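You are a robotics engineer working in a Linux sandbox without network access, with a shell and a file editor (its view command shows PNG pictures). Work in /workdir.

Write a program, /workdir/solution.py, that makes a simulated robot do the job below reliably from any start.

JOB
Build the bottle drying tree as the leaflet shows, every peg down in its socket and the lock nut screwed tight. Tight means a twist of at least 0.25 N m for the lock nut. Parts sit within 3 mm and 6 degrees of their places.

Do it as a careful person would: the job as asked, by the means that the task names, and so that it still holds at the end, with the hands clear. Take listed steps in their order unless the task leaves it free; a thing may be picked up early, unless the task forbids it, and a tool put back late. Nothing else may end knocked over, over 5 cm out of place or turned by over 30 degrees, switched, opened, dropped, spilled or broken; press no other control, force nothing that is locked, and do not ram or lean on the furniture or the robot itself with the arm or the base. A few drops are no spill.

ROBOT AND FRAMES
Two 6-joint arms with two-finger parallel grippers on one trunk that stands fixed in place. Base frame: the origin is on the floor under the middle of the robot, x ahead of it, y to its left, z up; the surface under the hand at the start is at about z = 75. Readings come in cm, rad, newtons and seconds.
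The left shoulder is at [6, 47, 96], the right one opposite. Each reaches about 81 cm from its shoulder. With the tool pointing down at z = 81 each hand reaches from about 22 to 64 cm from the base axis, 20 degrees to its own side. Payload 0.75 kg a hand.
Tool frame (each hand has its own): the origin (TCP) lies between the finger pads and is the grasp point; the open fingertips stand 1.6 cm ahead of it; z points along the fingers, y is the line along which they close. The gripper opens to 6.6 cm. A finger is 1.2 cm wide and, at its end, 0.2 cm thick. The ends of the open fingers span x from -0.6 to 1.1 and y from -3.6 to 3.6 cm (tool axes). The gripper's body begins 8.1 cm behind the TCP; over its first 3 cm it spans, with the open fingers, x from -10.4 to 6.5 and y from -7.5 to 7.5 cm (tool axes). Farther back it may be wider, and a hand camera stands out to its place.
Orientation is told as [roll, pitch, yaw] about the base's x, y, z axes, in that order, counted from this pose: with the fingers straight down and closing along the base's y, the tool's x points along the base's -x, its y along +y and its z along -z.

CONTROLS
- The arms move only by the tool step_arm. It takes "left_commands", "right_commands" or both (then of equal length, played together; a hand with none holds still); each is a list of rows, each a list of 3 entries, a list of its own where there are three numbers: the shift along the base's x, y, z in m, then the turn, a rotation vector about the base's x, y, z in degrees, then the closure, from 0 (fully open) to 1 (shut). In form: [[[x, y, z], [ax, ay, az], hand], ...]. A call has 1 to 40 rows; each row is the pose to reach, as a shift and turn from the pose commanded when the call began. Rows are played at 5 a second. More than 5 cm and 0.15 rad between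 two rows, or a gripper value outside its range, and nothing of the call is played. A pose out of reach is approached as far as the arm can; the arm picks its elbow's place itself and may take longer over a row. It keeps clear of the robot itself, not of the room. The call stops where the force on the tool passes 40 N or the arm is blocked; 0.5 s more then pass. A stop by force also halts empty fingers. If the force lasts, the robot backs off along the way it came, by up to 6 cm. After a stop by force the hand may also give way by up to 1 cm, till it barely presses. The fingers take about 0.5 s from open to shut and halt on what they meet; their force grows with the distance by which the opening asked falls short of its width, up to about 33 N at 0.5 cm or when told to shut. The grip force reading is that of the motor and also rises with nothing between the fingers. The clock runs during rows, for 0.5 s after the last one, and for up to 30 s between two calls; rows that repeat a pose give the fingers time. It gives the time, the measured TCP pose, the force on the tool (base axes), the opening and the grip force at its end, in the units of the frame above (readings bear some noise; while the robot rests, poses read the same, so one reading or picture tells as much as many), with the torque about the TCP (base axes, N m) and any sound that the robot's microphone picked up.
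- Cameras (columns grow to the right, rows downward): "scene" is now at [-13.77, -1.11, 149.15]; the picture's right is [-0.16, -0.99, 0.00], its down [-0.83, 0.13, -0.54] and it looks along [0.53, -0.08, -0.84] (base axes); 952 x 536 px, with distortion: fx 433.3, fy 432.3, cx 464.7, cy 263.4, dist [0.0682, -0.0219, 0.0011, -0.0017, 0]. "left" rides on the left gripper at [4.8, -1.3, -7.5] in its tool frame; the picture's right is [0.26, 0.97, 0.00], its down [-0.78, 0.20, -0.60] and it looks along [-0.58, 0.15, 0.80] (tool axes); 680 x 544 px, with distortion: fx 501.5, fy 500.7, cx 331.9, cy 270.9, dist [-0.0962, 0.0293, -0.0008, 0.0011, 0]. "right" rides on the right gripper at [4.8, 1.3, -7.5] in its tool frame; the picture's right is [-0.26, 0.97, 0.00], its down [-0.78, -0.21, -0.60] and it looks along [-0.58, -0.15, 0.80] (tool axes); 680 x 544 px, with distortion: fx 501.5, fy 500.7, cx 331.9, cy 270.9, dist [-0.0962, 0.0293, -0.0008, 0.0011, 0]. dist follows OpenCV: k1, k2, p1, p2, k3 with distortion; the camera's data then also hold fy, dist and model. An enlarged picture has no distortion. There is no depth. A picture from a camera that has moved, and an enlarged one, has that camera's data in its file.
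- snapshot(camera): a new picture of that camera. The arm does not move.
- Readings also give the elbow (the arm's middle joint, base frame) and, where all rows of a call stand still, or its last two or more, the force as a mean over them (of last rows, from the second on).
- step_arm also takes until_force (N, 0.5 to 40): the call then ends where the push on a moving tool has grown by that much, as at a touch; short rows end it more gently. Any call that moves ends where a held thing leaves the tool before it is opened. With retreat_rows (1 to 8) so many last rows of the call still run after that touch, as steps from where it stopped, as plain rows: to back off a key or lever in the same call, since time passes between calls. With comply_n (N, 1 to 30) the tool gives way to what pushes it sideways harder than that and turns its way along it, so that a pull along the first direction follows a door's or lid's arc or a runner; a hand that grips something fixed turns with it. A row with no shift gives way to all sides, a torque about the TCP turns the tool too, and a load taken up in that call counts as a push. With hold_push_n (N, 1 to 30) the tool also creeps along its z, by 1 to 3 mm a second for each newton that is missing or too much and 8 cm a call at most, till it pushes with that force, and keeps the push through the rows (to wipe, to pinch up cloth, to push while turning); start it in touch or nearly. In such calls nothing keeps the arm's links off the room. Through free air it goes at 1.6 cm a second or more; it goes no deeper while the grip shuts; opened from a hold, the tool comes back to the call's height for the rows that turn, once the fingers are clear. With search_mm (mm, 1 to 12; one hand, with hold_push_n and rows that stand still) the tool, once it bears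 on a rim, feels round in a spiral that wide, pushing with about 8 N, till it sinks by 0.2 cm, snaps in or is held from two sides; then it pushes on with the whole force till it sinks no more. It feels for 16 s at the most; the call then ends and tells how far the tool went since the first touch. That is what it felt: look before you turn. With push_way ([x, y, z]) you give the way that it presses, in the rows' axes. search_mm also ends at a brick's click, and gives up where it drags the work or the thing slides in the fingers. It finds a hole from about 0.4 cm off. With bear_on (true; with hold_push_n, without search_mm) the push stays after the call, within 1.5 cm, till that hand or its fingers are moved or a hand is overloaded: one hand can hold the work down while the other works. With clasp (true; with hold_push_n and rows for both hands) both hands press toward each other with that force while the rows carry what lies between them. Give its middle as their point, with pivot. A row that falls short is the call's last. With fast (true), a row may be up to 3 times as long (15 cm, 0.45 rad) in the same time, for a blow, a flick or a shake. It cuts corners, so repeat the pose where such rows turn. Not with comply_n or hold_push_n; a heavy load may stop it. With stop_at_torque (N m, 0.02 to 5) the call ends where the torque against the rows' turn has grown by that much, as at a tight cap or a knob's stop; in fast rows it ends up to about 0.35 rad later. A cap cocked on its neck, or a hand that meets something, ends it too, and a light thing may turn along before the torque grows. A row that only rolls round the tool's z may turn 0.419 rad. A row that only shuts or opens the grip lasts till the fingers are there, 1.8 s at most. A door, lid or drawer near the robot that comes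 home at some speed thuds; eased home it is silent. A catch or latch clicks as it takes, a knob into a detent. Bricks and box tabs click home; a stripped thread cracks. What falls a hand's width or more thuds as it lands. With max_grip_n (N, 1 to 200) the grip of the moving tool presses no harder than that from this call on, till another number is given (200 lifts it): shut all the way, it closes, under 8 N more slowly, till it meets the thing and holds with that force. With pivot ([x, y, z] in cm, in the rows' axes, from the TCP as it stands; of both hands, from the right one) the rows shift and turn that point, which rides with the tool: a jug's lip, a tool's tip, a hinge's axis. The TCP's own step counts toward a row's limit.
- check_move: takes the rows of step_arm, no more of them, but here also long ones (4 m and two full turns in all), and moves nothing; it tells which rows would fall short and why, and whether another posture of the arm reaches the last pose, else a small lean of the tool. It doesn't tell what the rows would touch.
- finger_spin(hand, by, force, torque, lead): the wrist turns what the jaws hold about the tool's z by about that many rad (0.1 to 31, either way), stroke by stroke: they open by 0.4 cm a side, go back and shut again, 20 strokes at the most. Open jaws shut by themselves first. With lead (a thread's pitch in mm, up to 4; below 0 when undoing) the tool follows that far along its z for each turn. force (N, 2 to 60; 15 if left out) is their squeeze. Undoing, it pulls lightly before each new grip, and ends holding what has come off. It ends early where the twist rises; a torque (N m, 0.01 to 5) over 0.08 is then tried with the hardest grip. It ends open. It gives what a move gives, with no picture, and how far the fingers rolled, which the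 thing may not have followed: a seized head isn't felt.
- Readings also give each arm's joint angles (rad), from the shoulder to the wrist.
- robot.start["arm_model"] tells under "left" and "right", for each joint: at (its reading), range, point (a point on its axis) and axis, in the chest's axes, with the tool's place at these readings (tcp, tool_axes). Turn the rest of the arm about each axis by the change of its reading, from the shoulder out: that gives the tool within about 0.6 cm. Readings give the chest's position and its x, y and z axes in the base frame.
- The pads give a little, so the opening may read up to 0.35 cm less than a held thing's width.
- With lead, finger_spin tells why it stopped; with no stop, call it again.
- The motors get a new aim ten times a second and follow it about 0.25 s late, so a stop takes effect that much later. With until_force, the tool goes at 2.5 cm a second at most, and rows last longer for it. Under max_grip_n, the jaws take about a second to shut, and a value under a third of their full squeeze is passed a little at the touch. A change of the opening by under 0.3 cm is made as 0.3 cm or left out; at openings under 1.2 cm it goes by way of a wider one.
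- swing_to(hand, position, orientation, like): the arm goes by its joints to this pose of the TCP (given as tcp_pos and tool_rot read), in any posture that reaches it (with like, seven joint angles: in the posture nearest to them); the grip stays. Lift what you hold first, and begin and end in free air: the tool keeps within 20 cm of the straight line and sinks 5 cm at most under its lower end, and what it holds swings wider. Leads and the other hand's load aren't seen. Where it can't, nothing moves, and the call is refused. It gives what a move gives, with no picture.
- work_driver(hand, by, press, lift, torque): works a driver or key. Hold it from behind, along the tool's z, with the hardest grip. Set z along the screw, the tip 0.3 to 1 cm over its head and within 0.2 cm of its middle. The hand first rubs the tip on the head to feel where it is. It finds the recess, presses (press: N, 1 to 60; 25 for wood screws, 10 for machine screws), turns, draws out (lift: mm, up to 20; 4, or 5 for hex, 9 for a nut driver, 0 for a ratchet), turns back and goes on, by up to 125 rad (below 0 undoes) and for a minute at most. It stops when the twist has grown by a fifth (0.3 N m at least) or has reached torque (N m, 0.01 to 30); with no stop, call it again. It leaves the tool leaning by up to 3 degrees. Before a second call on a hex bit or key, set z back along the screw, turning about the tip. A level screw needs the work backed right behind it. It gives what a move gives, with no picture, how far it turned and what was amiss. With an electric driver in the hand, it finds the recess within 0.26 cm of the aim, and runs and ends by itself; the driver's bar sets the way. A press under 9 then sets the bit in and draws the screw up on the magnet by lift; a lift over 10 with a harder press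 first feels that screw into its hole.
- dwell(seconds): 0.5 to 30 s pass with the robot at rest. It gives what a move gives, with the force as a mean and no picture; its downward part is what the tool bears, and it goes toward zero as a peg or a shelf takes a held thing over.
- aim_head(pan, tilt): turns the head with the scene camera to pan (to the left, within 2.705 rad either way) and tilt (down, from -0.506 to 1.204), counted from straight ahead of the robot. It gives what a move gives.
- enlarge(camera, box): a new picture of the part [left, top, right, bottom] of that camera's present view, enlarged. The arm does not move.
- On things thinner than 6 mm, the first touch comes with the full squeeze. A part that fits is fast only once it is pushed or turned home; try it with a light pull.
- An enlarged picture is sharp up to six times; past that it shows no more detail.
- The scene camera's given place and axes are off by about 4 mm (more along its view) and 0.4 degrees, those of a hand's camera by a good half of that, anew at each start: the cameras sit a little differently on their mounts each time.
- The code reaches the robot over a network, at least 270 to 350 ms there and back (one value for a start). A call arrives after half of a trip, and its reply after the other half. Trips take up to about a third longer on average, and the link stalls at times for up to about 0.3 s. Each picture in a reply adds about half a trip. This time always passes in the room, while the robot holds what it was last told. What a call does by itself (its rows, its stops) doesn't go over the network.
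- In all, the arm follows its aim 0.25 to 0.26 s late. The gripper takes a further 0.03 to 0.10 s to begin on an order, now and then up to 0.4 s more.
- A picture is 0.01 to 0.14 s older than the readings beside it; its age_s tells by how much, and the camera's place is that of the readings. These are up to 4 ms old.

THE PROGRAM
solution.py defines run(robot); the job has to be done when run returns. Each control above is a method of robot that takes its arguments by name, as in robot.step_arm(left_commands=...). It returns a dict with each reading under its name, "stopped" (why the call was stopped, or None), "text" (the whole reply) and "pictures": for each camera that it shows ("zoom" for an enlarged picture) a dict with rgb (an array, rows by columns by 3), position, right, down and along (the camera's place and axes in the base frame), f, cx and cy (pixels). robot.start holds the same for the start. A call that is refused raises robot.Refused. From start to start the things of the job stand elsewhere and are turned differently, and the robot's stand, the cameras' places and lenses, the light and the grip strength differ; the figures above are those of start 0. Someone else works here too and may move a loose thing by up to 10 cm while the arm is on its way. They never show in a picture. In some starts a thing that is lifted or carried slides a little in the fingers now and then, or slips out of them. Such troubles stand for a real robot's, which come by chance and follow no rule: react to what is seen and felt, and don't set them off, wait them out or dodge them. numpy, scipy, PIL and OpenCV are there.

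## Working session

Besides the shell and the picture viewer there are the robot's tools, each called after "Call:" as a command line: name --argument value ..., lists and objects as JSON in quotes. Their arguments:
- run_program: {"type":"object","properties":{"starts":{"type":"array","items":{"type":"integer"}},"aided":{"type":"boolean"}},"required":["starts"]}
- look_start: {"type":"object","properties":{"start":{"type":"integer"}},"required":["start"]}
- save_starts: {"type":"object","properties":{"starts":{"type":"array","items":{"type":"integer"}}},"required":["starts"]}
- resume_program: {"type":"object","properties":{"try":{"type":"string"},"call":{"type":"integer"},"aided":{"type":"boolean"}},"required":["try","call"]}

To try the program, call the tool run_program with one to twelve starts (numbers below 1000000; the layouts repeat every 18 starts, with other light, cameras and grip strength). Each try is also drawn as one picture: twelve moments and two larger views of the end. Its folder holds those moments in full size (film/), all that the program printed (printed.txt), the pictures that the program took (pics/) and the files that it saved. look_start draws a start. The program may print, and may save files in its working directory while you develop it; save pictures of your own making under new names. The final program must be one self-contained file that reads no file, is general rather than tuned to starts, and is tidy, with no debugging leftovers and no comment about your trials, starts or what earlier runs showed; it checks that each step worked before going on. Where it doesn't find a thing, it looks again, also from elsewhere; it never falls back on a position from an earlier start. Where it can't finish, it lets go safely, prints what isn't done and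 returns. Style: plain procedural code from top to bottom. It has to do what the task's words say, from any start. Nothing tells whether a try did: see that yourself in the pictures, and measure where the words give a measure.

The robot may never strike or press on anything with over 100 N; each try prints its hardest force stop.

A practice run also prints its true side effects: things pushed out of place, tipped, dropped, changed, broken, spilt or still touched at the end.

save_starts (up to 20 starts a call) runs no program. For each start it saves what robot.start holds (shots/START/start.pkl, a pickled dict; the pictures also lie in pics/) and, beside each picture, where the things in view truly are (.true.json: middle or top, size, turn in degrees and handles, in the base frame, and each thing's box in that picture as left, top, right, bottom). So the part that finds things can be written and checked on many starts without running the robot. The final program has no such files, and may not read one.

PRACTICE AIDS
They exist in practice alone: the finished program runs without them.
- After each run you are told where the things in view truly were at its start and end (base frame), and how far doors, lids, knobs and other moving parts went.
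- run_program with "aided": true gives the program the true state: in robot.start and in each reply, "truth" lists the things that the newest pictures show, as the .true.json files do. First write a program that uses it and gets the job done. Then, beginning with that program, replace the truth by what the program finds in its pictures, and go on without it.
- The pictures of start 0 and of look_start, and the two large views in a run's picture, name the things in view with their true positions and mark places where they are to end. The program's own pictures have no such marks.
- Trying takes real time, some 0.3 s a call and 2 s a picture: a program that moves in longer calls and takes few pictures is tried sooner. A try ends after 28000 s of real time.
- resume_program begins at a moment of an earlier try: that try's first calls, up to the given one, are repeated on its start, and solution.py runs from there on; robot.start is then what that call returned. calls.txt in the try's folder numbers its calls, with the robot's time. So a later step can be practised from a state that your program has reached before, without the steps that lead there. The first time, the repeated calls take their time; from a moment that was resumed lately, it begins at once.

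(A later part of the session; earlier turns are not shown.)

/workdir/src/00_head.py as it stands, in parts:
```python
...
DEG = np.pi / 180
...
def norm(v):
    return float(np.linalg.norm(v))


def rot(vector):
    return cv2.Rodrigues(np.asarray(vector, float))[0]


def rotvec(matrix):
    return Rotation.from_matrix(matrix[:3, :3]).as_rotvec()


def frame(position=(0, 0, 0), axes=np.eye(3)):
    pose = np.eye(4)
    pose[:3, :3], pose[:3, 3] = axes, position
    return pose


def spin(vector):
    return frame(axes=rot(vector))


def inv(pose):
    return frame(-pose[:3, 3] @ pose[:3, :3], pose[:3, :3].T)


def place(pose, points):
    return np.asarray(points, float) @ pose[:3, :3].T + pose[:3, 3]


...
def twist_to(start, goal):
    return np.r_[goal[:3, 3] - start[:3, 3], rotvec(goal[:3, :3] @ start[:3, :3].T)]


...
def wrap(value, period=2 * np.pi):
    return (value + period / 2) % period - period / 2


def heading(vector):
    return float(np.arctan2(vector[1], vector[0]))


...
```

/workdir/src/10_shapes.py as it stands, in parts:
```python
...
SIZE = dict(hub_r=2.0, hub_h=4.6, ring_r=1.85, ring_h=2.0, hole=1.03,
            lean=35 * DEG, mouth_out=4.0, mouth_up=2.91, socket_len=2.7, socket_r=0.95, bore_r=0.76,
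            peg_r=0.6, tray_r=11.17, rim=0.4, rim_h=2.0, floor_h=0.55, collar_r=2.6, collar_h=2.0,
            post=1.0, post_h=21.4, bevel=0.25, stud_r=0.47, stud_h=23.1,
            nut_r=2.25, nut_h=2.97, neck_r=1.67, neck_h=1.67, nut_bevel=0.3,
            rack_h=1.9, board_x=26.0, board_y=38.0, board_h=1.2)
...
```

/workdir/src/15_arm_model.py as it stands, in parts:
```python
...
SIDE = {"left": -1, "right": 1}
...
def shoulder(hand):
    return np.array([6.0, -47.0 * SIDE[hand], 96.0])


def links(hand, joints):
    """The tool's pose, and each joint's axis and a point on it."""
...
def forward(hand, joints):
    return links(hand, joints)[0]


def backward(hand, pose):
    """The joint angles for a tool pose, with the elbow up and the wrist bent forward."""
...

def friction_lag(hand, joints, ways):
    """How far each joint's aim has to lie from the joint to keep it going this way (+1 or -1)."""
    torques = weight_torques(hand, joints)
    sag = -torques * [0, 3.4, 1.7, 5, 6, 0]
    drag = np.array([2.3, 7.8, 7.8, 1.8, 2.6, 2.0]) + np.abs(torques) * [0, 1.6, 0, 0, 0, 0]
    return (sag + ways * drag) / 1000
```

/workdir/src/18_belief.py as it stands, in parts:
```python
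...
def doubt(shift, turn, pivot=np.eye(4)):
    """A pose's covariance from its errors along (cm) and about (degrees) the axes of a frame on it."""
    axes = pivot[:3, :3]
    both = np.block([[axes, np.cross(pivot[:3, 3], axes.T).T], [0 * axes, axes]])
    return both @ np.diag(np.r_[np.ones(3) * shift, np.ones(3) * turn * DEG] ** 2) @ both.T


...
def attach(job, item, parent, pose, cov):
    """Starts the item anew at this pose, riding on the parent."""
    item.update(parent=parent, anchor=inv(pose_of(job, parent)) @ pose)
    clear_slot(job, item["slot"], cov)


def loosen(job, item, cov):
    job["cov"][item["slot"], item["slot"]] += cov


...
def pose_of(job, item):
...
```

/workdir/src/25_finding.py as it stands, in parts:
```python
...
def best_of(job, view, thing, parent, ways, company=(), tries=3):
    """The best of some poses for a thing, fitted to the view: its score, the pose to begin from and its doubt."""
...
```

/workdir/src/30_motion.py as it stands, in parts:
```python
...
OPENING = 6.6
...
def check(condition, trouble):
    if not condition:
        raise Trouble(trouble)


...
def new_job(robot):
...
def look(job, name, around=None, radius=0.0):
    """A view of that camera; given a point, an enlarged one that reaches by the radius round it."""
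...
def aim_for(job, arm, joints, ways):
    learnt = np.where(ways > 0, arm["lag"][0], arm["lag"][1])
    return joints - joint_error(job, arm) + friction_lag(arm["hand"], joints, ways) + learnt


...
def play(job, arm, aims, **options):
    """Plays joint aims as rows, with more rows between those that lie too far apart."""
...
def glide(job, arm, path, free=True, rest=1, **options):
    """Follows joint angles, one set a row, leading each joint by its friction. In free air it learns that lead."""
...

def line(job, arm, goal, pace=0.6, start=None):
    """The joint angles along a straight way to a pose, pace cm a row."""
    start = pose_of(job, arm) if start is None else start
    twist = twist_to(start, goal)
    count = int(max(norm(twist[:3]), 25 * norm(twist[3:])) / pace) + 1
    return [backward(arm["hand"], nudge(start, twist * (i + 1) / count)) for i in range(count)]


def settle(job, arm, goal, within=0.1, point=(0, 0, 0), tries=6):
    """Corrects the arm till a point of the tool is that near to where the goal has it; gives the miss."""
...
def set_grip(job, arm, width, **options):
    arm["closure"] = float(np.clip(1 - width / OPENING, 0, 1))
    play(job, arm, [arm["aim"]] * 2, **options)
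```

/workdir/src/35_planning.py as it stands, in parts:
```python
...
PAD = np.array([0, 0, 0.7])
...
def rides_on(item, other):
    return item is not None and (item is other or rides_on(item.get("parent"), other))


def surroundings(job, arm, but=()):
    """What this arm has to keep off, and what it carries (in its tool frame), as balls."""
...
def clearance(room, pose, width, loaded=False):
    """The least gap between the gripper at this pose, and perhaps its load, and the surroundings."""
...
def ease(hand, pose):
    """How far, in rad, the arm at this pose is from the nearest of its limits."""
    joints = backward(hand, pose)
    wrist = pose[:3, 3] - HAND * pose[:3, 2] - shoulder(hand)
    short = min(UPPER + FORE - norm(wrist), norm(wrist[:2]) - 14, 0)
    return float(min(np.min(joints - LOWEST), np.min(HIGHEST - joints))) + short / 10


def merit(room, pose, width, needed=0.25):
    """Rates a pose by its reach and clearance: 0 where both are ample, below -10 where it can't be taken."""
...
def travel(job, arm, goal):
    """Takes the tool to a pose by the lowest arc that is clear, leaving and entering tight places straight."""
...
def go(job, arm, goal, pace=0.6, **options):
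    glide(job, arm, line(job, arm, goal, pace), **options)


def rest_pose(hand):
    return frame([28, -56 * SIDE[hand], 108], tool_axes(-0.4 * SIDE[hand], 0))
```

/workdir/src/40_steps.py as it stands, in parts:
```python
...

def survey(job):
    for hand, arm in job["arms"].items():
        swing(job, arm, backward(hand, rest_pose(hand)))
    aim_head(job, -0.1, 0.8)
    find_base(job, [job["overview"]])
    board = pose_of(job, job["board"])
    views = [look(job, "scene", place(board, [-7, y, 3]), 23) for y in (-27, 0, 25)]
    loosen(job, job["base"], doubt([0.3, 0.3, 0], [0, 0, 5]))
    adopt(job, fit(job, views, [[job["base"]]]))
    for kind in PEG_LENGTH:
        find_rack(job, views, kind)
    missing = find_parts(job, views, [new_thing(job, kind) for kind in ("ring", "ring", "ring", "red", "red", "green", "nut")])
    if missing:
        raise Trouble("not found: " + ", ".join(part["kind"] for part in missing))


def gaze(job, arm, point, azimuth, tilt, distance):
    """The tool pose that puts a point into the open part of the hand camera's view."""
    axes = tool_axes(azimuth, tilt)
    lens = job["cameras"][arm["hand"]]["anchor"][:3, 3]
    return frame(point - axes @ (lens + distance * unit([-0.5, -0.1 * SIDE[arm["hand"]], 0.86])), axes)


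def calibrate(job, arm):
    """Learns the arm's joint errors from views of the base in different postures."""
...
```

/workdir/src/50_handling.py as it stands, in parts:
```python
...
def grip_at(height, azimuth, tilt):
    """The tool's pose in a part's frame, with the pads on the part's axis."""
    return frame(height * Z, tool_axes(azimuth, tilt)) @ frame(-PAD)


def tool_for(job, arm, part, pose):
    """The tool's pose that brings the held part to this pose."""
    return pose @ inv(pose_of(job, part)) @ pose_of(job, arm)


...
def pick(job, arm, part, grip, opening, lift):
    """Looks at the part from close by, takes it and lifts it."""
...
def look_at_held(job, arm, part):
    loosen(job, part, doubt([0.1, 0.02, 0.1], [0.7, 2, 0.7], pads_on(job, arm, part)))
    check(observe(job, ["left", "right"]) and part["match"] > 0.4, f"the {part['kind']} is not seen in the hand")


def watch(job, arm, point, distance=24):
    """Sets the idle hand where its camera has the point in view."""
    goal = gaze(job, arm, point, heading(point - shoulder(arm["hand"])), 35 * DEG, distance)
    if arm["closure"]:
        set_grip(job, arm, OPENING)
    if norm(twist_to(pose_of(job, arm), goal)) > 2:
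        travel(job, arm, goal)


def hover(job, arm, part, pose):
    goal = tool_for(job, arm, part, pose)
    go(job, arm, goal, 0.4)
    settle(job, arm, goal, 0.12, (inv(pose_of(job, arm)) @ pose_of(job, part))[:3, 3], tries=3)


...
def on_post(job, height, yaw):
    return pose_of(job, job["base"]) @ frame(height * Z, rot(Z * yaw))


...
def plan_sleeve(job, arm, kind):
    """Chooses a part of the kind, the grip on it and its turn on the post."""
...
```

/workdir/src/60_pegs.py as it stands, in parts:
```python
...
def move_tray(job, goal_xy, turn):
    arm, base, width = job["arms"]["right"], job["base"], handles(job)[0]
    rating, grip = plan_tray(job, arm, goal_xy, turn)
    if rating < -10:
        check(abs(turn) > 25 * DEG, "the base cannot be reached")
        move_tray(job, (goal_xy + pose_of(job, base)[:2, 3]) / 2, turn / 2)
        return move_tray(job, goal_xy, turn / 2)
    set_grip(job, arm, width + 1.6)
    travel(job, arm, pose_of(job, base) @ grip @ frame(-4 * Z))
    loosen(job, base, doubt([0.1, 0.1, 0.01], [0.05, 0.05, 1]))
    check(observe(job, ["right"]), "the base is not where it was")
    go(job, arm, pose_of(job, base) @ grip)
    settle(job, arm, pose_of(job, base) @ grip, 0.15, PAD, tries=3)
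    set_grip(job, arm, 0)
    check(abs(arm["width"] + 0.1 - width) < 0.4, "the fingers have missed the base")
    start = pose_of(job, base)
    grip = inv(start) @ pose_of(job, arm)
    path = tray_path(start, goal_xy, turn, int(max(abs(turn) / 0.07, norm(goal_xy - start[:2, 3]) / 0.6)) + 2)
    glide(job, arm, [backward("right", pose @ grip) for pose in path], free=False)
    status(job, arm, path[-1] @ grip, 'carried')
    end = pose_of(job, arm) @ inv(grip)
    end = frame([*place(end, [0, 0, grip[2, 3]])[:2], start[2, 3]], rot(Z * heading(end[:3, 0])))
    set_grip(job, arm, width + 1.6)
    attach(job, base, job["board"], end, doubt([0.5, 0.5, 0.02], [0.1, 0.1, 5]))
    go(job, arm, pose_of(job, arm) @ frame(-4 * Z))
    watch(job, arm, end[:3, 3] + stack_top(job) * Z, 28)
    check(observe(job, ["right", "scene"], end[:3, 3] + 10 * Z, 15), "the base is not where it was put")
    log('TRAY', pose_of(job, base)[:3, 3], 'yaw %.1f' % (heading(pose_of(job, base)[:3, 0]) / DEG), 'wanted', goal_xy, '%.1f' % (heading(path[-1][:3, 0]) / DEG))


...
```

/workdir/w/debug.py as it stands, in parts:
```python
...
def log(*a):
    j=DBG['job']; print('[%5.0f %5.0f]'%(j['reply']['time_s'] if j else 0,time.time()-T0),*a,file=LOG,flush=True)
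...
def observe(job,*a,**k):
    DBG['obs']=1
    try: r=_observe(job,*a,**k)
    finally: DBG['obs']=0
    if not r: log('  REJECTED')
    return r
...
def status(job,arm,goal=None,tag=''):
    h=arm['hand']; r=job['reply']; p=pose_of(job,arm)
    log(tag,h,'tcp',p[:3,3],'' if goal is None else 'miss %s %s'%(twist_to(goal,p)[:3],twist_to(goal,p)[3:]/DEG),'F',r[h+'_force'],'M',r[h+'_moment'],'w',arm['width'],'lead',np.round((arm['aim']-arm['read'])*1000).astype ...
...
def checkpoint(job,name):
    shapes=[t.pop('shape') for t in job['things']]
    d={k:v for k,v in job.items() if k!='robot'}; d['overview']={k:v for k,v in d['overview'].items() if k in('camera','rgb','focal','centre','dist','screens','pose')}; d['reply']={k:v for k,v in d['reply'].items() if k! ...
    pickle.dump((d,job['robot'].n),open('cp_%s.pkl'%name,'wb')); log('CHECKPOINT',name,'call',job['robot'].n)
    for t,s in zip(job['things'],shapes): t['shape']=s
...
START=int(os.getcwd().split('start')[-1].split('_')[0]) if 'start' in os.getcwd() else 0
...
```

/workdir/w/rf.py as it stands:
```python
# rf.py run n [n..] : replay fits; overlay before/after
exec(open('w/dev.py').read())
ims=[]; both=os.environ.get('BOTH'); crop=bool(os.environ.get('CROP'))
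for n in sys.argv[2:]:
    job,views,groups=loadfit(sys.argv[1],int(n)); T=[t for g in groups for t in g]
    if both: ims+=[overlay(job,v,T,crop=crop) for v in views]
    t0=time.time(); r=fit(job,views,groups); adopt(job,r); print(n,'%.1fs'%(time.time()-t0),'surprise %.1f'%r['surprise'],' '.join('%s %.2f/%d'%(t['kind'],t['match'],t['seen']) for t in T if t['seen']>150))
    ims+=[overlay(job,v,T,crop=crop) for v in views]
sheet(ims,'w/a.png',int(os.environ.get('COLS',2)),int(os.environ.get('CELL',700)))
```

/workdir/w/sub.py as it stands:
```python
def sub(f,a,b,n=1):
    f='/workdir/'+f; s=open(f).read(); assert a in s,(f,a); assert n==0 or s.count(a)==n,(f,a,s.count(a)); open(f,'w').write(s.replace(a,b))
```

```bash
cd /workdir
python3 - <<'E'
exec(open('w/sub.py').read())
sub('src/15_arm_model.py','''def friction_lag(''','''def give(hand, joints, force, point):
    """How far each joint yields to a force, in N, at a point of the tool."""
    tool, ways, points = links(hand, joints)
    return np.array([6, 3.9, 2, 6, 7, 20]) * (np.cross(ways, place(tool, point) - points) @ force) / 1e5


def friction_lag(''')
sub('src/30_motion.py','''def line(''','''def press(job, arm, path, force, point, shake=1.0):
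    """Follows joint angles while a point of the tool presses with a force. Shaking the aims keeps the joints from sticking."""
    aims = []
    for row, joints in enumerate(path):
        arm["ways"] = 1.0 - 2 * ((row + np.array([0, 0, 1, 1, 0, 0])) // 2 % 2)
        aims.append(aim_for(job, arm, joints, shake * arm["ways"]) + give(arm["hand"], joints, force, point))
    play(job, arm, aims)


def line(''')
sub('src/50_handling.py','''    goal = gaze(job, arm, point, heading(point - shoulder(arm["hand"])), 35 * DEG, distance)
    if arm["closure"]:
        set_grip(job, arm, OPENING)
    if norm(twist_to(pose_of(job, arm), goal)) > 2:
        travel(job, arm, goal)
''','''    room, toward = surroundings(job, arm), heading(point - shoulder(arm["hand"]))
    goals = [(merit(room, pose, OPENING, 2.5) - abs(turn) / 100 - abs(tilt - 30) / 100, tilt, turn, pose)
             for tilt in range(0, 46, 10) for turn in (-25, 0, 25)
             for pose in [gaze(job, arm, point, toward + turn * DEG, tilt * DEG, distance)]]
    if norm(twist_to(pose_of(job, arm), max(goals)[3])) > 2:
        travel(job, arm, max(goals)[3])
    if arm["closure"]:
        set_grip(job, arm, OPENING)
''')
sub('src/40_steps.py','''def survey(job):''','''def find_turn(job, view, turns):
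    """Finds the base again, turned by one of these angles."""
    base = job["base"]
    tree = [thing for thing in job["things"] if thing is not base and rides_on(thing, base)]
    ways = [(pose_of(job, base) @ spin(Z * turn * DEG), doubt([0.4, 0.4, 0.02], [0.1, 0.1, 2])) for turn in turns]
    attach(job, base, job["board"], *best_of(job, view, base, job["board"], ways, tree)[1:])


def survey(job):''')
sub('src/60_pegs.py','''    check(observe(job, ["right", "scene"], end[:3, 3] + 10 * Z, 15), "the base''','''    find_turn(job, look(job, "right"), range(-16, 17, 4))
    check(observe(job, ["right", "scene"], end[:3, 3] + 10 * Z, 15), "the base''')
sub('src/60_pegs.py','''    glide(job, arm, [backward("right", pose @ grip) for pose in path], free=False)
''','''    path = [backward("right", pose @ grip) for pose in path]
    glide(job, arm, [joints + give("right", joints, 3 * Z, PAD) for joints in path], free=False)
    path = [forward("right", path[-1]) @ inv(grip)]
''')
E
cat > src/70_nut.py <<'E'


# ---------------------------------------------------------------- the nut

NUT_GRIP, NUT_OPENING = 2.3, 5.7


def nut_tool(job, height, azimuth, tilt):
    """The tool's pose on the nut at this height on the stud; the azimuth counts from the robot's x."""
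    return frame(on_post(job, height, 0)[:3, 3]) @ grip_at(NUT_GRIP, azimuth, tilt)


def stroke_range(job, room, height, tilt):
    """The azimuths between which the hand can swing round the stud, first the one from which it tightens."""
    ends = [heading(pose_of(job, job["base"])[:3, 3] - shoulder(room["hand"]))] * 2
    for side, step in enumerate((5 * DEG, -5 * DEG)):
        for _ in range(12):
            tool = nut_tool(job, height, ends[side] + step, tilt)
            if ease(room["hand"], tool) < 0.06 or clearance(room, tool, NUT_OPENING) < 0.35:
                break
            ends[side] += step
    return ends


def plan_nut(job, nut):
    """Chooses the arm and the grip with which the nut is set on the stud and given its first turn."""
    plans = []
    for hand, arm in job["arms"].items():
        room, pose = surroundings(job, arm), pose_of(job, nut)
        for tilt in np.arange(10, 61, 5) * DEG:
            first, last = stroke_range(job, room, SIZE["stud_h"] - 0.3, tilt)
            for azimuth in np.arange(0, 360, 15) * DEG:
                grip = grip_at(NUT_GRIP, azimuth, tilt)
                rating = min(merit(room, pose @ grip @ frame(-back * Z), OPENING) for back in (0, 5.5))
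                plans.append((rating + 2 * (first - last) - 20 * (first == last), len(plans), arm, grip, tilt))
    check(max(plans)[0] > -10, "the nut cannot be reached")
    return max(plans)[2:]
E
cat > w/e11.py <<'E'
def rel(job,part):
    P=inv(pose_of(job,job['base']))@pose_of(job,part); return np.r_[P[:3,3],np.array([*P[:2,2],wrap(heading(P[:3,0]),np.pi/2)])/DEG]
def exp_ring(job):
    arm=job['arms']['right']; kind='ring'; H=SIZE['post_h']; rng=np.random.default_rng(START)
    part,grip,yaw=plan_sleeve(job,arm,kind); watch(job,job['arms']['left'],on_post(job,SIZE['stud_h'],0)[:3,3]); pick(job,arm,part,grip,OPENING,3)
    for n in range(18):
        v='ABC'[n%3]
        if n%3==0: off=frame(np.r_[rng.normal(size=2)*0.08,0],rot(Z*rng.uniform(-7,7)*DEG))
        travel(job,arm,tool_for(job,arm,part,on_post(job,SIZE['stud_h']+1.2,yaw)))
        loosen(job,part,doubt(0,[0,0,2])); loosen(job,job['base'],doubt([.1,.1,.01],[.02,.02,2])); look_at_held(job,arm,part)
        hover(job,arm,part,on_post(job,H+0.7,yaw)@off); point=(inv(pose_of(job,arm))@pose_of(job,part))[:3,3]
        Q=lambda h,t,c=(0,0): backward('right',tool_for(job,arm,part,on_post(job,h,yaw)@off@frame([*c,0],rot(Z*t*DEG))))
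        glide(job,arm,[Q(H+0.4,0),Q(H+0.15,0)],free=False,rest=0)
        last=0; res=[]
        for t in (0,5,-5,-10,10):
            ts=np.linspace(last,t,max(8,int(abs(t-last)*1.2))); last=t
            path=[Q(H,a,0.15*np.array([np.cos(i*.9),np.sin(i*.9)])*(v=='C' and i<len(ts)-1)) for i,a in enumerate(ts)]
            if v=='A': glide(job,arm,[q+give('right',q,-8*Z,point) for q in path],free=False)
            else: press(job,arm,path,-8*Z,point,1.0)
            res.append(rel(job,part)[:3]-H*Z)
            if res[-1][2]<-0.5: break
        log('TRIAL',v,off[:2,3],'%.0f'%(rotvec(off)[2]/DEG),'OK' if res[-1][2]<-0.5 else 'FAIL',t,*res[-3:],'tray %.1f'%(heading(pose_of(job,job['base'])[:3,0])/DEG))
        go(job,arm,frame((H+1.5-rel(job,part)[2])*Z)@pose_of(job,arm),free=False)
def exp_tray(job):
    b=job['base']; globals()['handles']=lambda job:(2.0,[7.0,9.0,11.0],np.arange(0,360,90)); globals()['find_turn']=lambda *a:0
    move_tray(job,pose_of(job,b)[:2,3]+[-3,7],0); move_tray(job,pose_of(job,b)[:2,3],60*DEG); travel(job,job['arms']['right'],rest_pose('right'))
def exp_nut(job):
    base=job['base']; S=SIZE['stud_h']; nut=[t for t in job['things'] if t['kind']=='nut'][0]
    for h in SIDE: travel(job,job['arms'][h],rest_pose(h))
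    arm,grip,tilt=plan_nut(job,nut); hand=arm['hand']; first,last=stroke_range(job,surroundings(job,arm),S-0.3,tilt); log('PLAN nut',hand,tilt/DEG,first/DEG,last/DEG)
    pick(job,arm,nut,grip,OPENING,4)
    watch(job,job['arms']['left' if hand=='right' else 'right'],on_post(job,S,0)[:3,3],28)
    az=heading(-(inv(pose_of(job,nut))@pose_of(job,arm))[:3,0]); yaw=first-az-heading(pose_of(job,base)[:3,0]); span=first-last
    travel(job,arm,tool_for(job,arm,nut,on_post(job,S+1.5,yaw)))
    look_at_held(job,arm,nut); hover(job,arm,nut,on_post(job,S+0.4,yaw)); look_at_held(job,arm,nut); hover(job,arm,nut,on_post(job,S+0.3,yaw))
    checkpoint(job,'nut_over'); point=(inv(pose_of(job,arm))@pose_of(job,nut))[:3,3]
    Q=lambda h,a=0: backward(hand,tool_for(job,arm,nut,on_post(job,h,yaw-a)))
    press(job,arm,[Q(S)]*10,-6*Z,point); log('NUT down',rel(job,nut)); look_at_held(job,arm,nut); log('NUT seen',rel(job,nut))
    h=rel(job,nut)[2]
    glide(job,arm,[Q(h,a)+give(hand,Q(h,a),-5*Z,point) for a in np.linspace(0,span,24)],free=False)
    log('NUT turned',rel(job,nut)); look_at_held(job,arm,nut); log('NUT seen',rel(job,nut)); h=rel(job,nut)[2]
    glide(job,arm,[Q(h,span)]*2,free=False)
    set_grip(job,arm,NUT_OPENING); attach(job,nut,base,on_post(job,h,0),doubt([0.05,0.05,0.2],[2,2,0.1]))
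    for n in range(26):
        tool=lambda a: backward(hand,nut_tool(job,h,a,tilt))
        glide(job,arm,[tool(a) for a in np.linspace(last,first,18)])
        y0=heading(pose_of(job,base)[:3,0])
        loosen(job,nut,doubt([0.03,0.03,0.2],[1.5,1.5,0.1])); loosen(job,base,doubt([0.1,0.1,0.01],[0.05,0.05,4])); ok=observe(job,['left','right']); h=rel(job,nut)[2]
        log('NUT',n,rel(job,nut),'%.2f'%nut['match'],'tray',pose_of(job,base)[:3,3],'%.1f'%(heading(pose_of(job,base)[:3,0])/DEG))
        if not ok or abs(heading(pose_of(job,base)[:3,0])-y0)>10*DEG: break
        settle(job,arm,nut_tool(job,h,first,tilt),0.15,PAD,tries=2); set_grip(job,arm,0)
        if arm['width']<3.8: break
        glide(job,arm,[tool(a)+give(hand,tool(a),-3*Z,PAD) for a in np.linspace(first,last,22)],free=False); status(job,arm,nut_tool(job,h,last,tilt),'stroke')
        set_grip(job,arm,NUT_OPENING)
    go(job,arm,pose_of(job,arm)@frame(-5*Z))
def run(robot):
    job=new_job(robot)
    try:
        survey(job); log('survey')
        calibrate(job,job['arms']['right']); travel(job,job['arms']['right'],rest_pose('right'))
        calibrate(job,job['arms']['left'])
        {0:exp_nut,1:exp_nut,2:exp_ring,4:exp_ring,3:exp_tray}[START](job)
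    except Trouble as e: log('TROUBLE',e); print(e)
E
./build.sh w/debug.py w/e11.py
```

```text
1640 solution.py
```

Call:
run_program --starts '[0,1,2,3,4]'

```text
start 0: the program ran to its end; ended at 91 s after 34 calls; force stops 0; side effects: bt knob is still touched; picture: runs/019_start0/film.png
truly, at the start (base frame, cm): spacer ring middle [36.2, -35.2, 77.2], turned -86.0 degrees; peg hub middle [52.6, -30.1, 78.5], turned -17.0 degrees; long peg middle [49.0, 24.2, 81.9], turned -90.0 degrees; long peg middle [49.0, 19.8, 81.9], turned -90.0 degrees; long peg middle [49.0, 15.4, 81.9], turned -90.0 degrees; long peg middle [49.0, 11.0, 81.9], turned -90.0 degrees; spacer ring middle [28.9, -36.9, 77.2], turned -143.0 degrees; peg hub middle [50.6, -50.6, 77.7], turned -110.0 degrees; long peg middle [54.5, 24.2, 81.9], turned -90.0 degrees; long peg middle [54.5, 19.8, 81.9], turned -90.0 degrees; long peg middle [54.5, 15.4, 81.9], turned -90.0 degrees; long peg middle [54.5, 11.0, 81.9], turned -90.0 degrees; spacer ring middle [62.6, -36.7, 77.2], turned -103.0 degrees; peg hub middle [34.1, -50.8, 77.7], turned 116.0 degrees; short peg middle [39.5, 24.2, 80.2], turned -90.0 degrees; short peg middle [39.5, 19.8, 80.2], turned -90.0 degrees
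truly, at the end (base frame, cm): spacer ring middle [36.2, -35.2, 77.2], turned -86.0 degrees; peg hub middle [52.6, -30.1, 78.5], turned -17.0 degrees; long peg middle [49.0, 24.2, 81.9], turned -90.0 degrees; long peg middle [49.0, 19.8, 81.9], turned -90.0 degrees; long peg middle [49.0, 15.4, 81.9], turned -90.0 degrees; long peg middle [49.0, 11.0, 81.9], turned -90.0 degrees; spacer ring middle [28.9, -36.9, 77.2], turned -143.0 degrees; long peg middle [54.5, 24.2, 81.9], turned -90.0 degrees; long peg middle [54.5, 19.8, 81.9], turned -90.0 degrees; long peg middle [54.5, 15.4, 81.9], turned -90.0 degrees; long peg middle [54.5, 11.0, 81.9], turned -90.0 degrees; spacer ring middle [62.6, -36.7, 77.2], turned -103.0 degrees; peg hub middle [34.1, -50.8, 77.7], turned 116.0 degrees; short peg middle [39.5, 24.2, 80.2], turned -90.0 degrees; short peg middle [39.5, 19.8, 80.2], turned -90.0 degrees; short peg middle [39.5, 15.4, 80.2], turned -90.0 degrees
there is no clear way for the right arm

start 1: the program ran to its end; ended at 74 s after 25 calls; force stops 0; side effects: none; picture: runs/019_start1/film.png
truly, at the start (base frame, cm): spacer ring middle [31.1, -12.2, 77.2], turned -19.0 degrees; peg hub middle [54.0, -24.8, 78.5], turned -90.0 degrees; long peg middle [49.0, 29.2, 81.9], turned -90.0 degrees; long peg middle [49.0, 24.8, 81.9], turned -90.0 degrees; long peg middle [49.0, 20.4, 81.9], turned -90.0 degrees; long peg middle [49.0, 16.0, 81.9], turned -90.0 degrees; spacer ring middle [45.5, -25.6, 77.2], turned -110.0 degrees; peg hub middle [52.8, -40.6, 78.5], turned -134.0 degrees; long peg middle [54.5, 29.2, 81.9], turned -90.0 degrees; long peg middle [54.5, 24.8, 81.9], turned -90.0 degrees; long peg middle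 [54.5, 20.4, 81.9], turned -90.0 degrees; long peg middle [54.5, 16.0, 81.9], turned -90.0 degrees; spacer ring middle [30.2, -31.5, 77.2], turned 123.0 degrees; peg hub middle [36.7, -42.2, 78.5], turned 93.0 degrees; short peg middle [39.5, 29.2, 80.2], turned -90.0 degrees; short peg middle [39.5, 24.8, 80.2], turned -90.0 degrees
truly, at the end (base frame, cm): spacer ring middle [31.1, -12.2, 77.2], turned -19.0 degrees; peg hub middle [54.0, -24.8, 78.5], turned -90.0 degrees; long peg middle [49.0, 29.2, 81.9], turned -90.0 degrees; long peg middle [49.0, 24.8, 81.9], turned -90.0 degrees; long peg middle [49.0, 20.4, 81.9], turned -90.0 degrees; long peg middle [49.0, 16.0, 81.9], turned -90.0 degrees; spacer ring middle [45.5, -25.6, 77.2], turned -110.0 degrees; peg hub middle [52.8, -40.6, 78.5], turned -134.0 degrees; long peg middle [54.5, 29.2, 81.9], turned -90.0 degrees; long peg middle [54.5, 24.8, 81.9], turned -90.0 degrees; long peg middle [54.5, 20.4, 81.9], turned -90.0 degrees; long peg middle [54.5, 16.0, 81.9], turned -90.0 degrees; spacer ring middle [30.2, -31.5, 77.2], turned 123.0 degrees; peg hub middle [36.7, -42.2, 78.5], turned 93.0 degrees; short peg middle [39.5, 29.2, 80.2], turned -90.0 degrees; short peg middle [39.5, 24.8, 80.2], turned -90.0 degrees
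the nut is not where it was

start 2: the program ran to its end; ended at 421 s after 198 calls; force stops 0; side effects: bt spacer1 is still touched; picture: runs/019_start2/film.png
truly, at the start (base frame, cm): spacer ring middle [52.2, -29.7, 77.2], turned 97.0 degrees; peg hub middle [71.0, -41.2, 78.5], turned -6.0 degrees; long peg middle [59.0, 29.2, 81.9], turned -90.0 degrees; long peg middle [59.0, 24.8, 81.9], turned -90.0 degrees; long peg middle [59.0, 20.4, 81.9], turned -90.0 degrees; long peg middle [59.0, 16.0, 81.9], turned -90.0 degrees; spacer ring middle [59.5, -21.8, 77.2], turned 98.0 degrees; peg hub middle [58.0, -46.8, 77.3], turned -5.0 degrees; long peg middle [64.5, 29.2, 81.9], turned -90.0 degrees; long peg middle [64.5, 24.8, 81.9], turned -90.0 degrees; long peg middle [64.5, 20.4, 81.9], turned -90.0 degrees; long peg middle [64.5, 16.0, 81.9], turned -90.0 degrees; spacer ring middle [60.6, -33.1, 77.2], turned -1.0 degrees; peg hub middle [43.5, -42.2, 78.5], turned 48.0 degrees; short peg middle [49.5, 29.2, 80.2], turned -90.0 degrees; short peg middle [49.5, 24.8, 80.2], turned -90.0 degrees
truly, at the end (base frame, cm): spacer ring middle [56.5, -6.4, 100.3], turned 93.0 degrees; peg hub middle [71.0, -41.2, 78.5], turned -6.0 degrees; long peg middle [59.0, 29.2, 81.9], turned -90.0 degrees; long peg middle [59.0, 24.8, 81.9], turned -90.0 degrees; long peg middle [59.0, 20.4, 81.9], turned -90.0 degrees; long peg middle [59.0, 16.0, 81.9], turned -90.0 degrees; spacer ring middle [59.5, -21.8, 77.2], turned 98.0 degrees; peg hub middle [58.0, -46.8, 77.3], turned -5.0 degrees; long peg middle [64.5, 29.2, 81.9], turned -90.0 degrees; long peg middle [64.5, 24.8, 81.9], turned -90.0 degrees; long peg middle [64.5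, 20.4, 81.9], turned -90.0 degrees; long peg middle [64.5, 16.0, 81.9], turned -90.0 degrees; spacer ring middle [60.6, -33.1, 77.2], turned -1.0 degrees; peg hub middle [43.5, -42.2, 78.5], turned 48.0 degrees; short peg middle [49.5, 29.2, 80.2], turned -90.0 degrees; short peg middle [49.5, 24.8, 80.2], turned -90.0 degrees

start 3: the program ran to its end; ended at 176 s after 76 calls; force stops 0; side effects: none; picture: runs/019_start3/film.png
truly, at the start (base frame, cm): spacer ring middle [41.0, -33.5, 77.2], turned 178.0 degrees; peg hub middle [54.0, -34.8, 78.5], turned -90.0 degrees; long peg middle [49.0, 19.2, 81.9], turned -90.0 degrees; long peg middle [49.0, 14.8, 81.9], turned -90.0 degrees; long peg middle [49.0, 10.4, 81.9], turned -90.0 degrees; long peg middle [49.0, 6.0, 81.9], turned -90.0 degrees; spacer ring middle [29.9, -32.8, 77.2], turned -101.0 degrees; peg hub middle [61.6, -49.4, 78.5], turned 75.0 degrees; long peg middle [54.5, 19.2, 81.9], turned -90.0 degrees; long peg middle [54.5, 14.8, 81.9], turned -90.0 degrees; long peg middle [54.5, 10.4, 81.9], turned -90.0 degrees; long peg middle [54.5, 6.0, 81.9], turned -90.0 degrees; spacer ring middle [31.5, -25.7, 77.2], turned 111.0 degrees; peg hub middle [36.9, -46.7, 78.5], turned -112.0 degrees; short peg middle [39.5, 19.2, 80.2], turned -90.0 degrees; short peg middle [39.5, 14.8, 80.2], turned -90.0 degrees
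truly, at the end (base frame, cm): spacer ring middle [41.0, -33.5, 77.2], turned 178.0 degrees; peg hub middle [54.0, -34.8, 78.5], turned -90.0 degrees; long peg middle [49.0, 10.4, 81.9], turned -90.0 degrees; long peg middle [49.0, 6.0, 81.9], turned -90.0 degrees; spacer ring middle [29.9, -32.8, 77.2], turned -101.0 degrees; peg hub middle [61.6, -49.4, 78.5], turned 75.0 degrees; long peg middle [54.5, 19.2, 81.9], turned -90.0 degrees; long peg middle [54.5, 14.8, 81.9], turned -90.0 degrees; long peg middle [54.5, 10.4, 81.9], turned -90.0 degrees; long peg middle [54.5, 6.0, 81.9], turned -90.0 degrees; spacer ring middle [31.5, -25.7, 77.2], turned 111.0 degrees; peg hub middle [36.9, -46.7, 78.5], turned -112.0 degrees; short peg middle [39.5, 19.2, 80.2], turned -90.0 degrees; short peg middle [39.5, 14.8, 80.2], turned -90.0 degrees; short peg middle [39.5, 10.4, 80.2], turned -90.0 degrees; short peg middle [39.5, 6.0, 80.2], turned -90.0 degrees

start 4: the program ran to its end; ended at 541 s after 236 calls; force stops 0; side effects: bt spacer1 is still touched; picture: runs/019_start4/film.png
truly, at the start (base frame, cm): spacer ring middle [52.1, -42.7, 77.2], turned -14.0 degrees; peg hub middle [54.0, -24.8, 78.5], turned -90.0 degrees; long peg middle [49.0, 29.2, 81.9], turned -90.0 degrees; long peg middle [49.0, 24.8, 81.9], turned -90.0 degrees; long peg middle [49.0, 20.4, 81.9], turned -90.0 degrees; long peg middle [49.0, 16.0, 81.9], turned -90.0 degrees; spacer ring middle [28.6, -32.1, 77.2], turned 63.0 degrees; peg hub middle [41.2, -31.5, 78.5], turned 174.0 degrees; long peg middle [54.5, 29.2, 81.9], turned -90.0 degrees; long peg middle [54.5, 24.8, 81.9], turned -90.0 degrees; long peg middle [54.5, 20.4, 81.9], turned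 -90.0 degrees; long peg middle [54.5, 16.0, 81.9], turned -90.0 degrees; spacer ring middle [45.6, -41.5, 77.2], turned 40.0 degrees; peg hub middle [35.0, -43.0, 78.5], turned -16.0 degrees; short peg middle [39.5, 29.2, 80.2], turned -90.0 degrees; short peg middle [39.5, 24.8, 80.2], turned -90.0 degrees
truly, at the end (base frame, cm): spacer ring middle [48.0, -7.1, 100.3], turned -85.0 degrees; peg hub middle [54.0, -24.8, 78.5], turned -90.0 degrees; long peg middle [49.0, 29.2, 81.9], turned -90.0 degrees; long peg middle [49.0, 24.8, 81.9], turned -90.0 degrees; long peg middle [49.0, 20.4, 81.9], turned -90.0 degrees; long peg middle [49.0, 16.0, 81.9], turned -90.0 degrees; spacer ring middle [28.6, -32.1, 77.2], turned 63.0 degrees; peg hub middle [41.2, -31.5, 78.5], turned 174.0 degrees; long peg middle [54.5, 29.2, 81.9], turned -90.0 degrees; long peg middle [54.5, 24.8, 81.9], turned -90.0 degrees; long peg middle [54.5, 20.4, 81.9], turned -90.0 degrees; long peg middle [54.5, 16.0, 81.9], turned -90.0 degrees; spacer ring middle [45.6, -41.5, 77.2], turned 40.0 degrees; peg hub middle [35.0, -43.0, 78.5], turned -17.0 degrees; short peg middle [39.5, 29.2, 80.2], turned -90.0 degrees; short peg middle [39.5, 24.8, 80.2], turned -90.0 degrees
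```

```bash
cd /workdir; for s in 2 4; do grep -E "TRIAL|PLAN" runs/019_start$s/log.txt | cut -c15-140; done; grep -E "TRAY|PLAN|carried|TROU" runs/019_start3/log.txt | cut -c15-170;  for s in 0 1; do grep PLAN runs/019_start$s/log.txt;  tail -5 runs/019_start$s/log.txt | cut -c15-170; done
```

```text
PLAN ring [ 51.97 -29.96  76.37] az 76 tilt 55 az on post 69 fall 3.5 0.4s
TRIAL A [ 0.02 -0.04] 4 OK 10 [-0.08 -0.04 -0.2 ] [-0.07 -0.   -0.15] [-0.05 -0.12 -1.47] tray -1.0
TRIAL B [ 0.02 -0.04] 4 OK -5 [ 0.04 -0.22 -0.26] [-0.02 -0.29 -0.25] [-0.05 -0.23 -1.87] tray 1.3
TRIAL C [ 0.02 -0.04] 4 OK 0 [-0.02 -0.11 -1.56] tray -1.3
TRIAL A [-0.2   0.14] 3 OK 5 [ 0.06 -0.03 -0.22] [ 0.06 -0.08 -1.36] tray -2.2
TRIAL B [-0.2   0.14] 3 OK 0 [-0.02  0.02 -0.82] tray -2.3
TRIAL C [-0.2   0.14] 3 OK -5 [-0.01 -0.03 -0.41] [-0.51  0.22 -0.26] [-0.35  0.15 -2.4 ] tray -2.4
TRIAL A [-0.03  0.06] -3 OK 5 [0.16 0.1  0.05] [-0.2   0.1  -1.62] tray -3.8
TRIAL B [-0.03  0.06] -3 OK -5 [-0.01  0.   -0.18] [-0.27 -0.16  0.02] [-0.02  0.06 -0.68] tray -4.1
TRIAL C [-0.03  0.06] -3 OK 0 [-0.08 -0.04 -0.84] tray -5.6
TRIAL A [-0.04  0.08] -5 OK 0 [-0.08 -0.03 -1.38] tray -5.3
TRIAL B [-0.04  0.08] -5 OK 0 [-0.09 -0.01 -0.9 ] tray -5.3
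TRIAL C [-0.04  0.08] -5 OK 0 [-0.15 -0.05 -1.38] tray -5.3
TRIAL A [-0.03 -0.06] -1 OK -5 [-0.04 -0.   -0.22] [-0.06 -0.06 -0.2 ] [-0.06 -0.06 -1.16] tray -5.5
TRIAL B [-0.03 -0.06] -1 OK -5 [-0.06 -0.08 -0.35] [-0.26 -0.31 -0.06] [ 0.09 -0.41 -1.59] tray -6.4
TRIAL C [-0.03 -0.06] -1 OK -5 [ 0.08 -0.22 -0.1 ] [-0.15 -0.32  0.18] [ 0.36 -0.41 -1.29] tray -6.9
TRIAL A [-0.01  0.04] 3 FAIL 10 [ 0.03 -0.06  0.03] [ 0.07 -0.1  -0.  ] [ 0.44 -0.44 -0.21] tray -7.8
TRIAL B [-0.01  0.04] 3 OK -5 [-0.02  0.04  0.19] [-0.11 -0.3   0.21] [ 0.44 -0.55 -1.81] tray -10.4
TRIAL C [-0.01  0.04] 3 FAIL 10 [ 0.29 -0.08  0.11] [ 0.1  -0.09  0.09] [-0.05 -0.14  0.26] tray -8.6
PLAN ring [ 52.13 -42.87  76.14] az 86 tilt 60 az on post 9 fall 0.1 0.7s
TRIAL A [-0.05 -0.01] 7 OK -10 [-0.16  0.    0.06] [-0.12  0.02 -0.14] [-0.28 -0.01 -1.42] tray -0.7
TRIAL B [-0.05 -0.01] 7 OK -10 [ 0.01 -0.25  0.04] [-0.18 -0.26 -0.45] [-0.06 -0.49 -0.91] tray -1.3
TRIAL C [-0.05 -0.01] 7 OK -10 [ 0.04 -0.11  0.21] [-0.14 -0.42  0.13] [-0.05 -0.59 -0.97] tray -1.1
TRIAL A [ 0.05 -0.13] -2 FAIL 10 [ 0.28 -0.03  0.16] [ 0.31 -0.09  0.2 ] [ 0.07 -0.15  0.21] tray -0.2
TRIAL B [ 0.05 -0.13] -2 FAIL 10 [ 0.06 -0.64  0.11] [ 0.1  -0.63  0.15] [ 0.82 -0.77 -0.07] tray 0.2
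TRIAL C [ 0.05 -0.13] -2 OK 10 [ 0.31 -0.92 -0.18] [ 0.18 -0.67 -0.26] [-0.29 -0.44 -1.9 ] tray -1.8
TRIAL A [-0.05  0.01] 5 OK -5 [-0.14  0.1  -0.2 ] [-0.22 -0.02 -0.19] [-0.16 -0.04 -1.32] tray 3.1
TRIAL B [-0.05  0.01] 5 OK -5 [-0.12  0.07 -0.  ] [ 0.19 -0.26 -0.02] [-0.08 -0.61 -1.03] tray 3.4
TRIAL C [-0.05  0.01] 5 OK -10 [ 0.15 -0.04  0.2 ] [-0.18 -0.22  0.23] [-0.08 -0.64 -0.82] tray 4.7
TRIAL A [0.02 0.02] -0 FAIL 10 [0.16 0.13 0.12] [0.21 0.15 0.12] [-0.01  0.01  0.16] tray 3.3
TRIAL B [0.02 0.02] -0 OK -5 [-0.07  0.07 -0.05] [ 0.12 -0.22 -0.09] [-0.17 -0.61 -0.68] tray 2.2
TRIAL C [0.02 0.02] -0 FAIL 10 [-0.09 -0.27  0.14] [-0.11 -0.32  0.14] [ 0.13 -0.12  0.14] tray 1.1
TRIAL A [0.03 0.04] 7 FAIL 10 [0.16 0.14 0.11] [0.14 0.18 0.1 ] [-0.14 -0.14  0.16] tray 0.6
TRIAL B [0.03 0.04] 7 OK -10 [0.09 0.07 0.11] [-0.16 -0.26 -0.09] [-0.29 -0.07 -0.89] tray -0.1
TRIAL C [0.03 0.04] 7 OK 10 [-0.09 -0.34 -0.07] [-0.01 -0.34  0.  ] [ 0.03 -0.03 -0.74] tray -0.5
TRIAL A [ 0.18 -0.15] 6 FAIL 10 [ 0.15 -0.05 -0.1 ] [ 0.14 -0.01 -0.09] [-0.08 -0.08 -0.22] tray 0.2
TRIAL B [ 0.18 -0.15] 6 OK -5 [ 0.2  -0.17  0.08] [-0.1  -0.08 -0.33] [-0.   -0.46 -0.56] tray 1.5
TRIAL C [ 0.18 -0.15] 6 OK -10 [ 0.28 -0.31 -0.13] [-0.09 -0.22 -0.36] [-0.02 -0.52 -0.76] tray 5.5
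PLAN tray [ 47.25 -15.18  76.03] yaw 1 to [44.25 -8.18] turn 0 rating -0.5 az 91 tilt 55 0.1s
carried right tcp [44.86 -9.44 83.43] miss [ 0.69 -0.68  0.03] [-0.07 -0.17 -0.86] F [-7.2, -12.2, 2.7] M [0.05, 0.22, 0.34] w 1.99 lead [ 20 -10 -15  13   
TRAY [44.88 -8.88 76.1 ] yaw -0.8 wanted [44.25 -8.18] 0.1
PLAN tray [44.88 -8.88 76.1 ] yaw -1 to [44.88 -8.88] turn 60 rating -24.0 az -1 tilt 65 0.1s
PLAN tray [44.88 -8.88 76.1 ] yaw -1 to [44.88 -8.88] turn 30 rating -0.6 az 89 tilt 45 0.1s
carried right tcp [45.51 -9.34 87.61] miss [ 0.36 -0.13  0.04] [-0.29  0.81 -1.54] F [-17.3, -8.6, -1.7] M [0.12, -0.21, -0.82] w 2.02 lead [  3 -14 -13   7
TRAY [45.26 -8.98 76.12] yaw 23.9 wanted [44.88 -8.88] 28.3
PLAN tray [45.26 -8.98 76.12] yaw 24 to [44.88 -8.88] turn 30 rating -21.6 az 114 tilt 40 0.1s
PLAN tray [45.26 -8.98 76.12] yaw 24 to [45.07 -8.93] turn 15 rating -0.7 az 114 tilt 40 0.1s
carried right tcp [45.46 -9.34 87.71] miss [ 0.07 -0.1   0.01] [-0.61  0.64 -1.55] F [-19.1, -10.5, -0.4] M [0.21, -0.22, -0.84] w 2.05 lead [  5 -10 -20   
TRAY [45.17 -9.04 76.12] yaw 33.6 wanted [45.07 -8.93] 39.2
PLAN tray [45.17 -9.04 76.12] yaw 34 to [44.88 -8.88] turn 15 rating -0.8 az 124 tilt 40 0.1s
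carried right tcp [45.43 -9.28 87.43] miss [ 0.16 -0.16  0.01] [-0.6   0.62 -1.65] F [-21.5, -12.8, 1.0] M [0.15, -0.19, -0.81] w 2.3 lead [  7  -6 -12   0 
TRAY [45.15 -9.12 76.13] yaw 34.7 wanted [44.88 -8.88] 49.0
[   62    85] PLAN nut right 10.0 101.27415891495566 -18.725841085044294
settle 0.05 right tcp [29.85 -5.22 79.13] miss [ 0.01  0.03 -0.01] [ 0.03  0.06 -0.35] F [0.9, 3.1, -7.3] M [-0.32, 0.03, -0.05] w 6.6 lead [  3 -48  -9   0
set_grip right tcp [29.89 -5.06 79.24]  F [4.5, 8.5, -0.8] M [-0.18, 0.01, 0.04] w 4.42 lead [  3 -45  -9  -4   0   4] +--+--
go right tcp [29.76 -5.11 83.15] miss [-0.13 -0.05 -0.09] [-0.09  0.1  -0.04] F [0.0, -0.5, -9.6] M [0.3, -0.19, 0.08] w 4.42 lead [  2 -46 -13   0   1  -4]
travel left tcp [ 36.75   1.85 109.21] miss [-0.01  0.12  0.11] [-0.05  0.21  0.24] F [-10.4, 14.7, -7.1] M [0.15, 0.04, 0.07] w 6.6 lead [  4  -5 -11  -4  
TROUBLE there is no clear way for the right arm
[   62    97] PLAN nut right 29.999999999999996 105.45440545359969 -14.545594546400253
travel right tcp [29.75  9.61 84.06] miss [0.2  0.25 0.31] [ 0.65 -0.34 -0.38] F [-2.5, -9.3, 3.5] M [-0.32, 0.12, -0.08] w 6.6 lead [  1  -9  -9   8  -1 -1
fit 7 surprise 2.4 cam 0.20,0.11 | long 0.76/373 d0.14,0.0 long 0.41/230 d0.14,0.0 long 0.83/309 d0.14,0.0 long 0.57/153 d0.14,0.0 long 0.73/171 d0.14,0.0 s
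fit 8 surprise 2.4 cam 0.20,0.11 | long 0.76/373 d0.14,0.0 long 0.41/230 d0.14,0.0 long 0.83/309 d0.14,0.0 long 0.57/153 d0.14,0.0 long 0.73/171 d0.14,0.0 s
  REJECTED
TROUBLE the nut is not where it was
```

```bash
cd /workdir && export OMP_NUM_THREADS=1
BOTH=1 python3 w/rf.py 019_start1 7
```

```text
7 0.3s surprise 2.4 long 0.76/373 long 0.41/230 long 0.83/309 long 0.57/153 long 0.73/171 short 0.86/338 short 0.90/297 short 0.85/264 short 0.89/238 nut 0.00/1265
```

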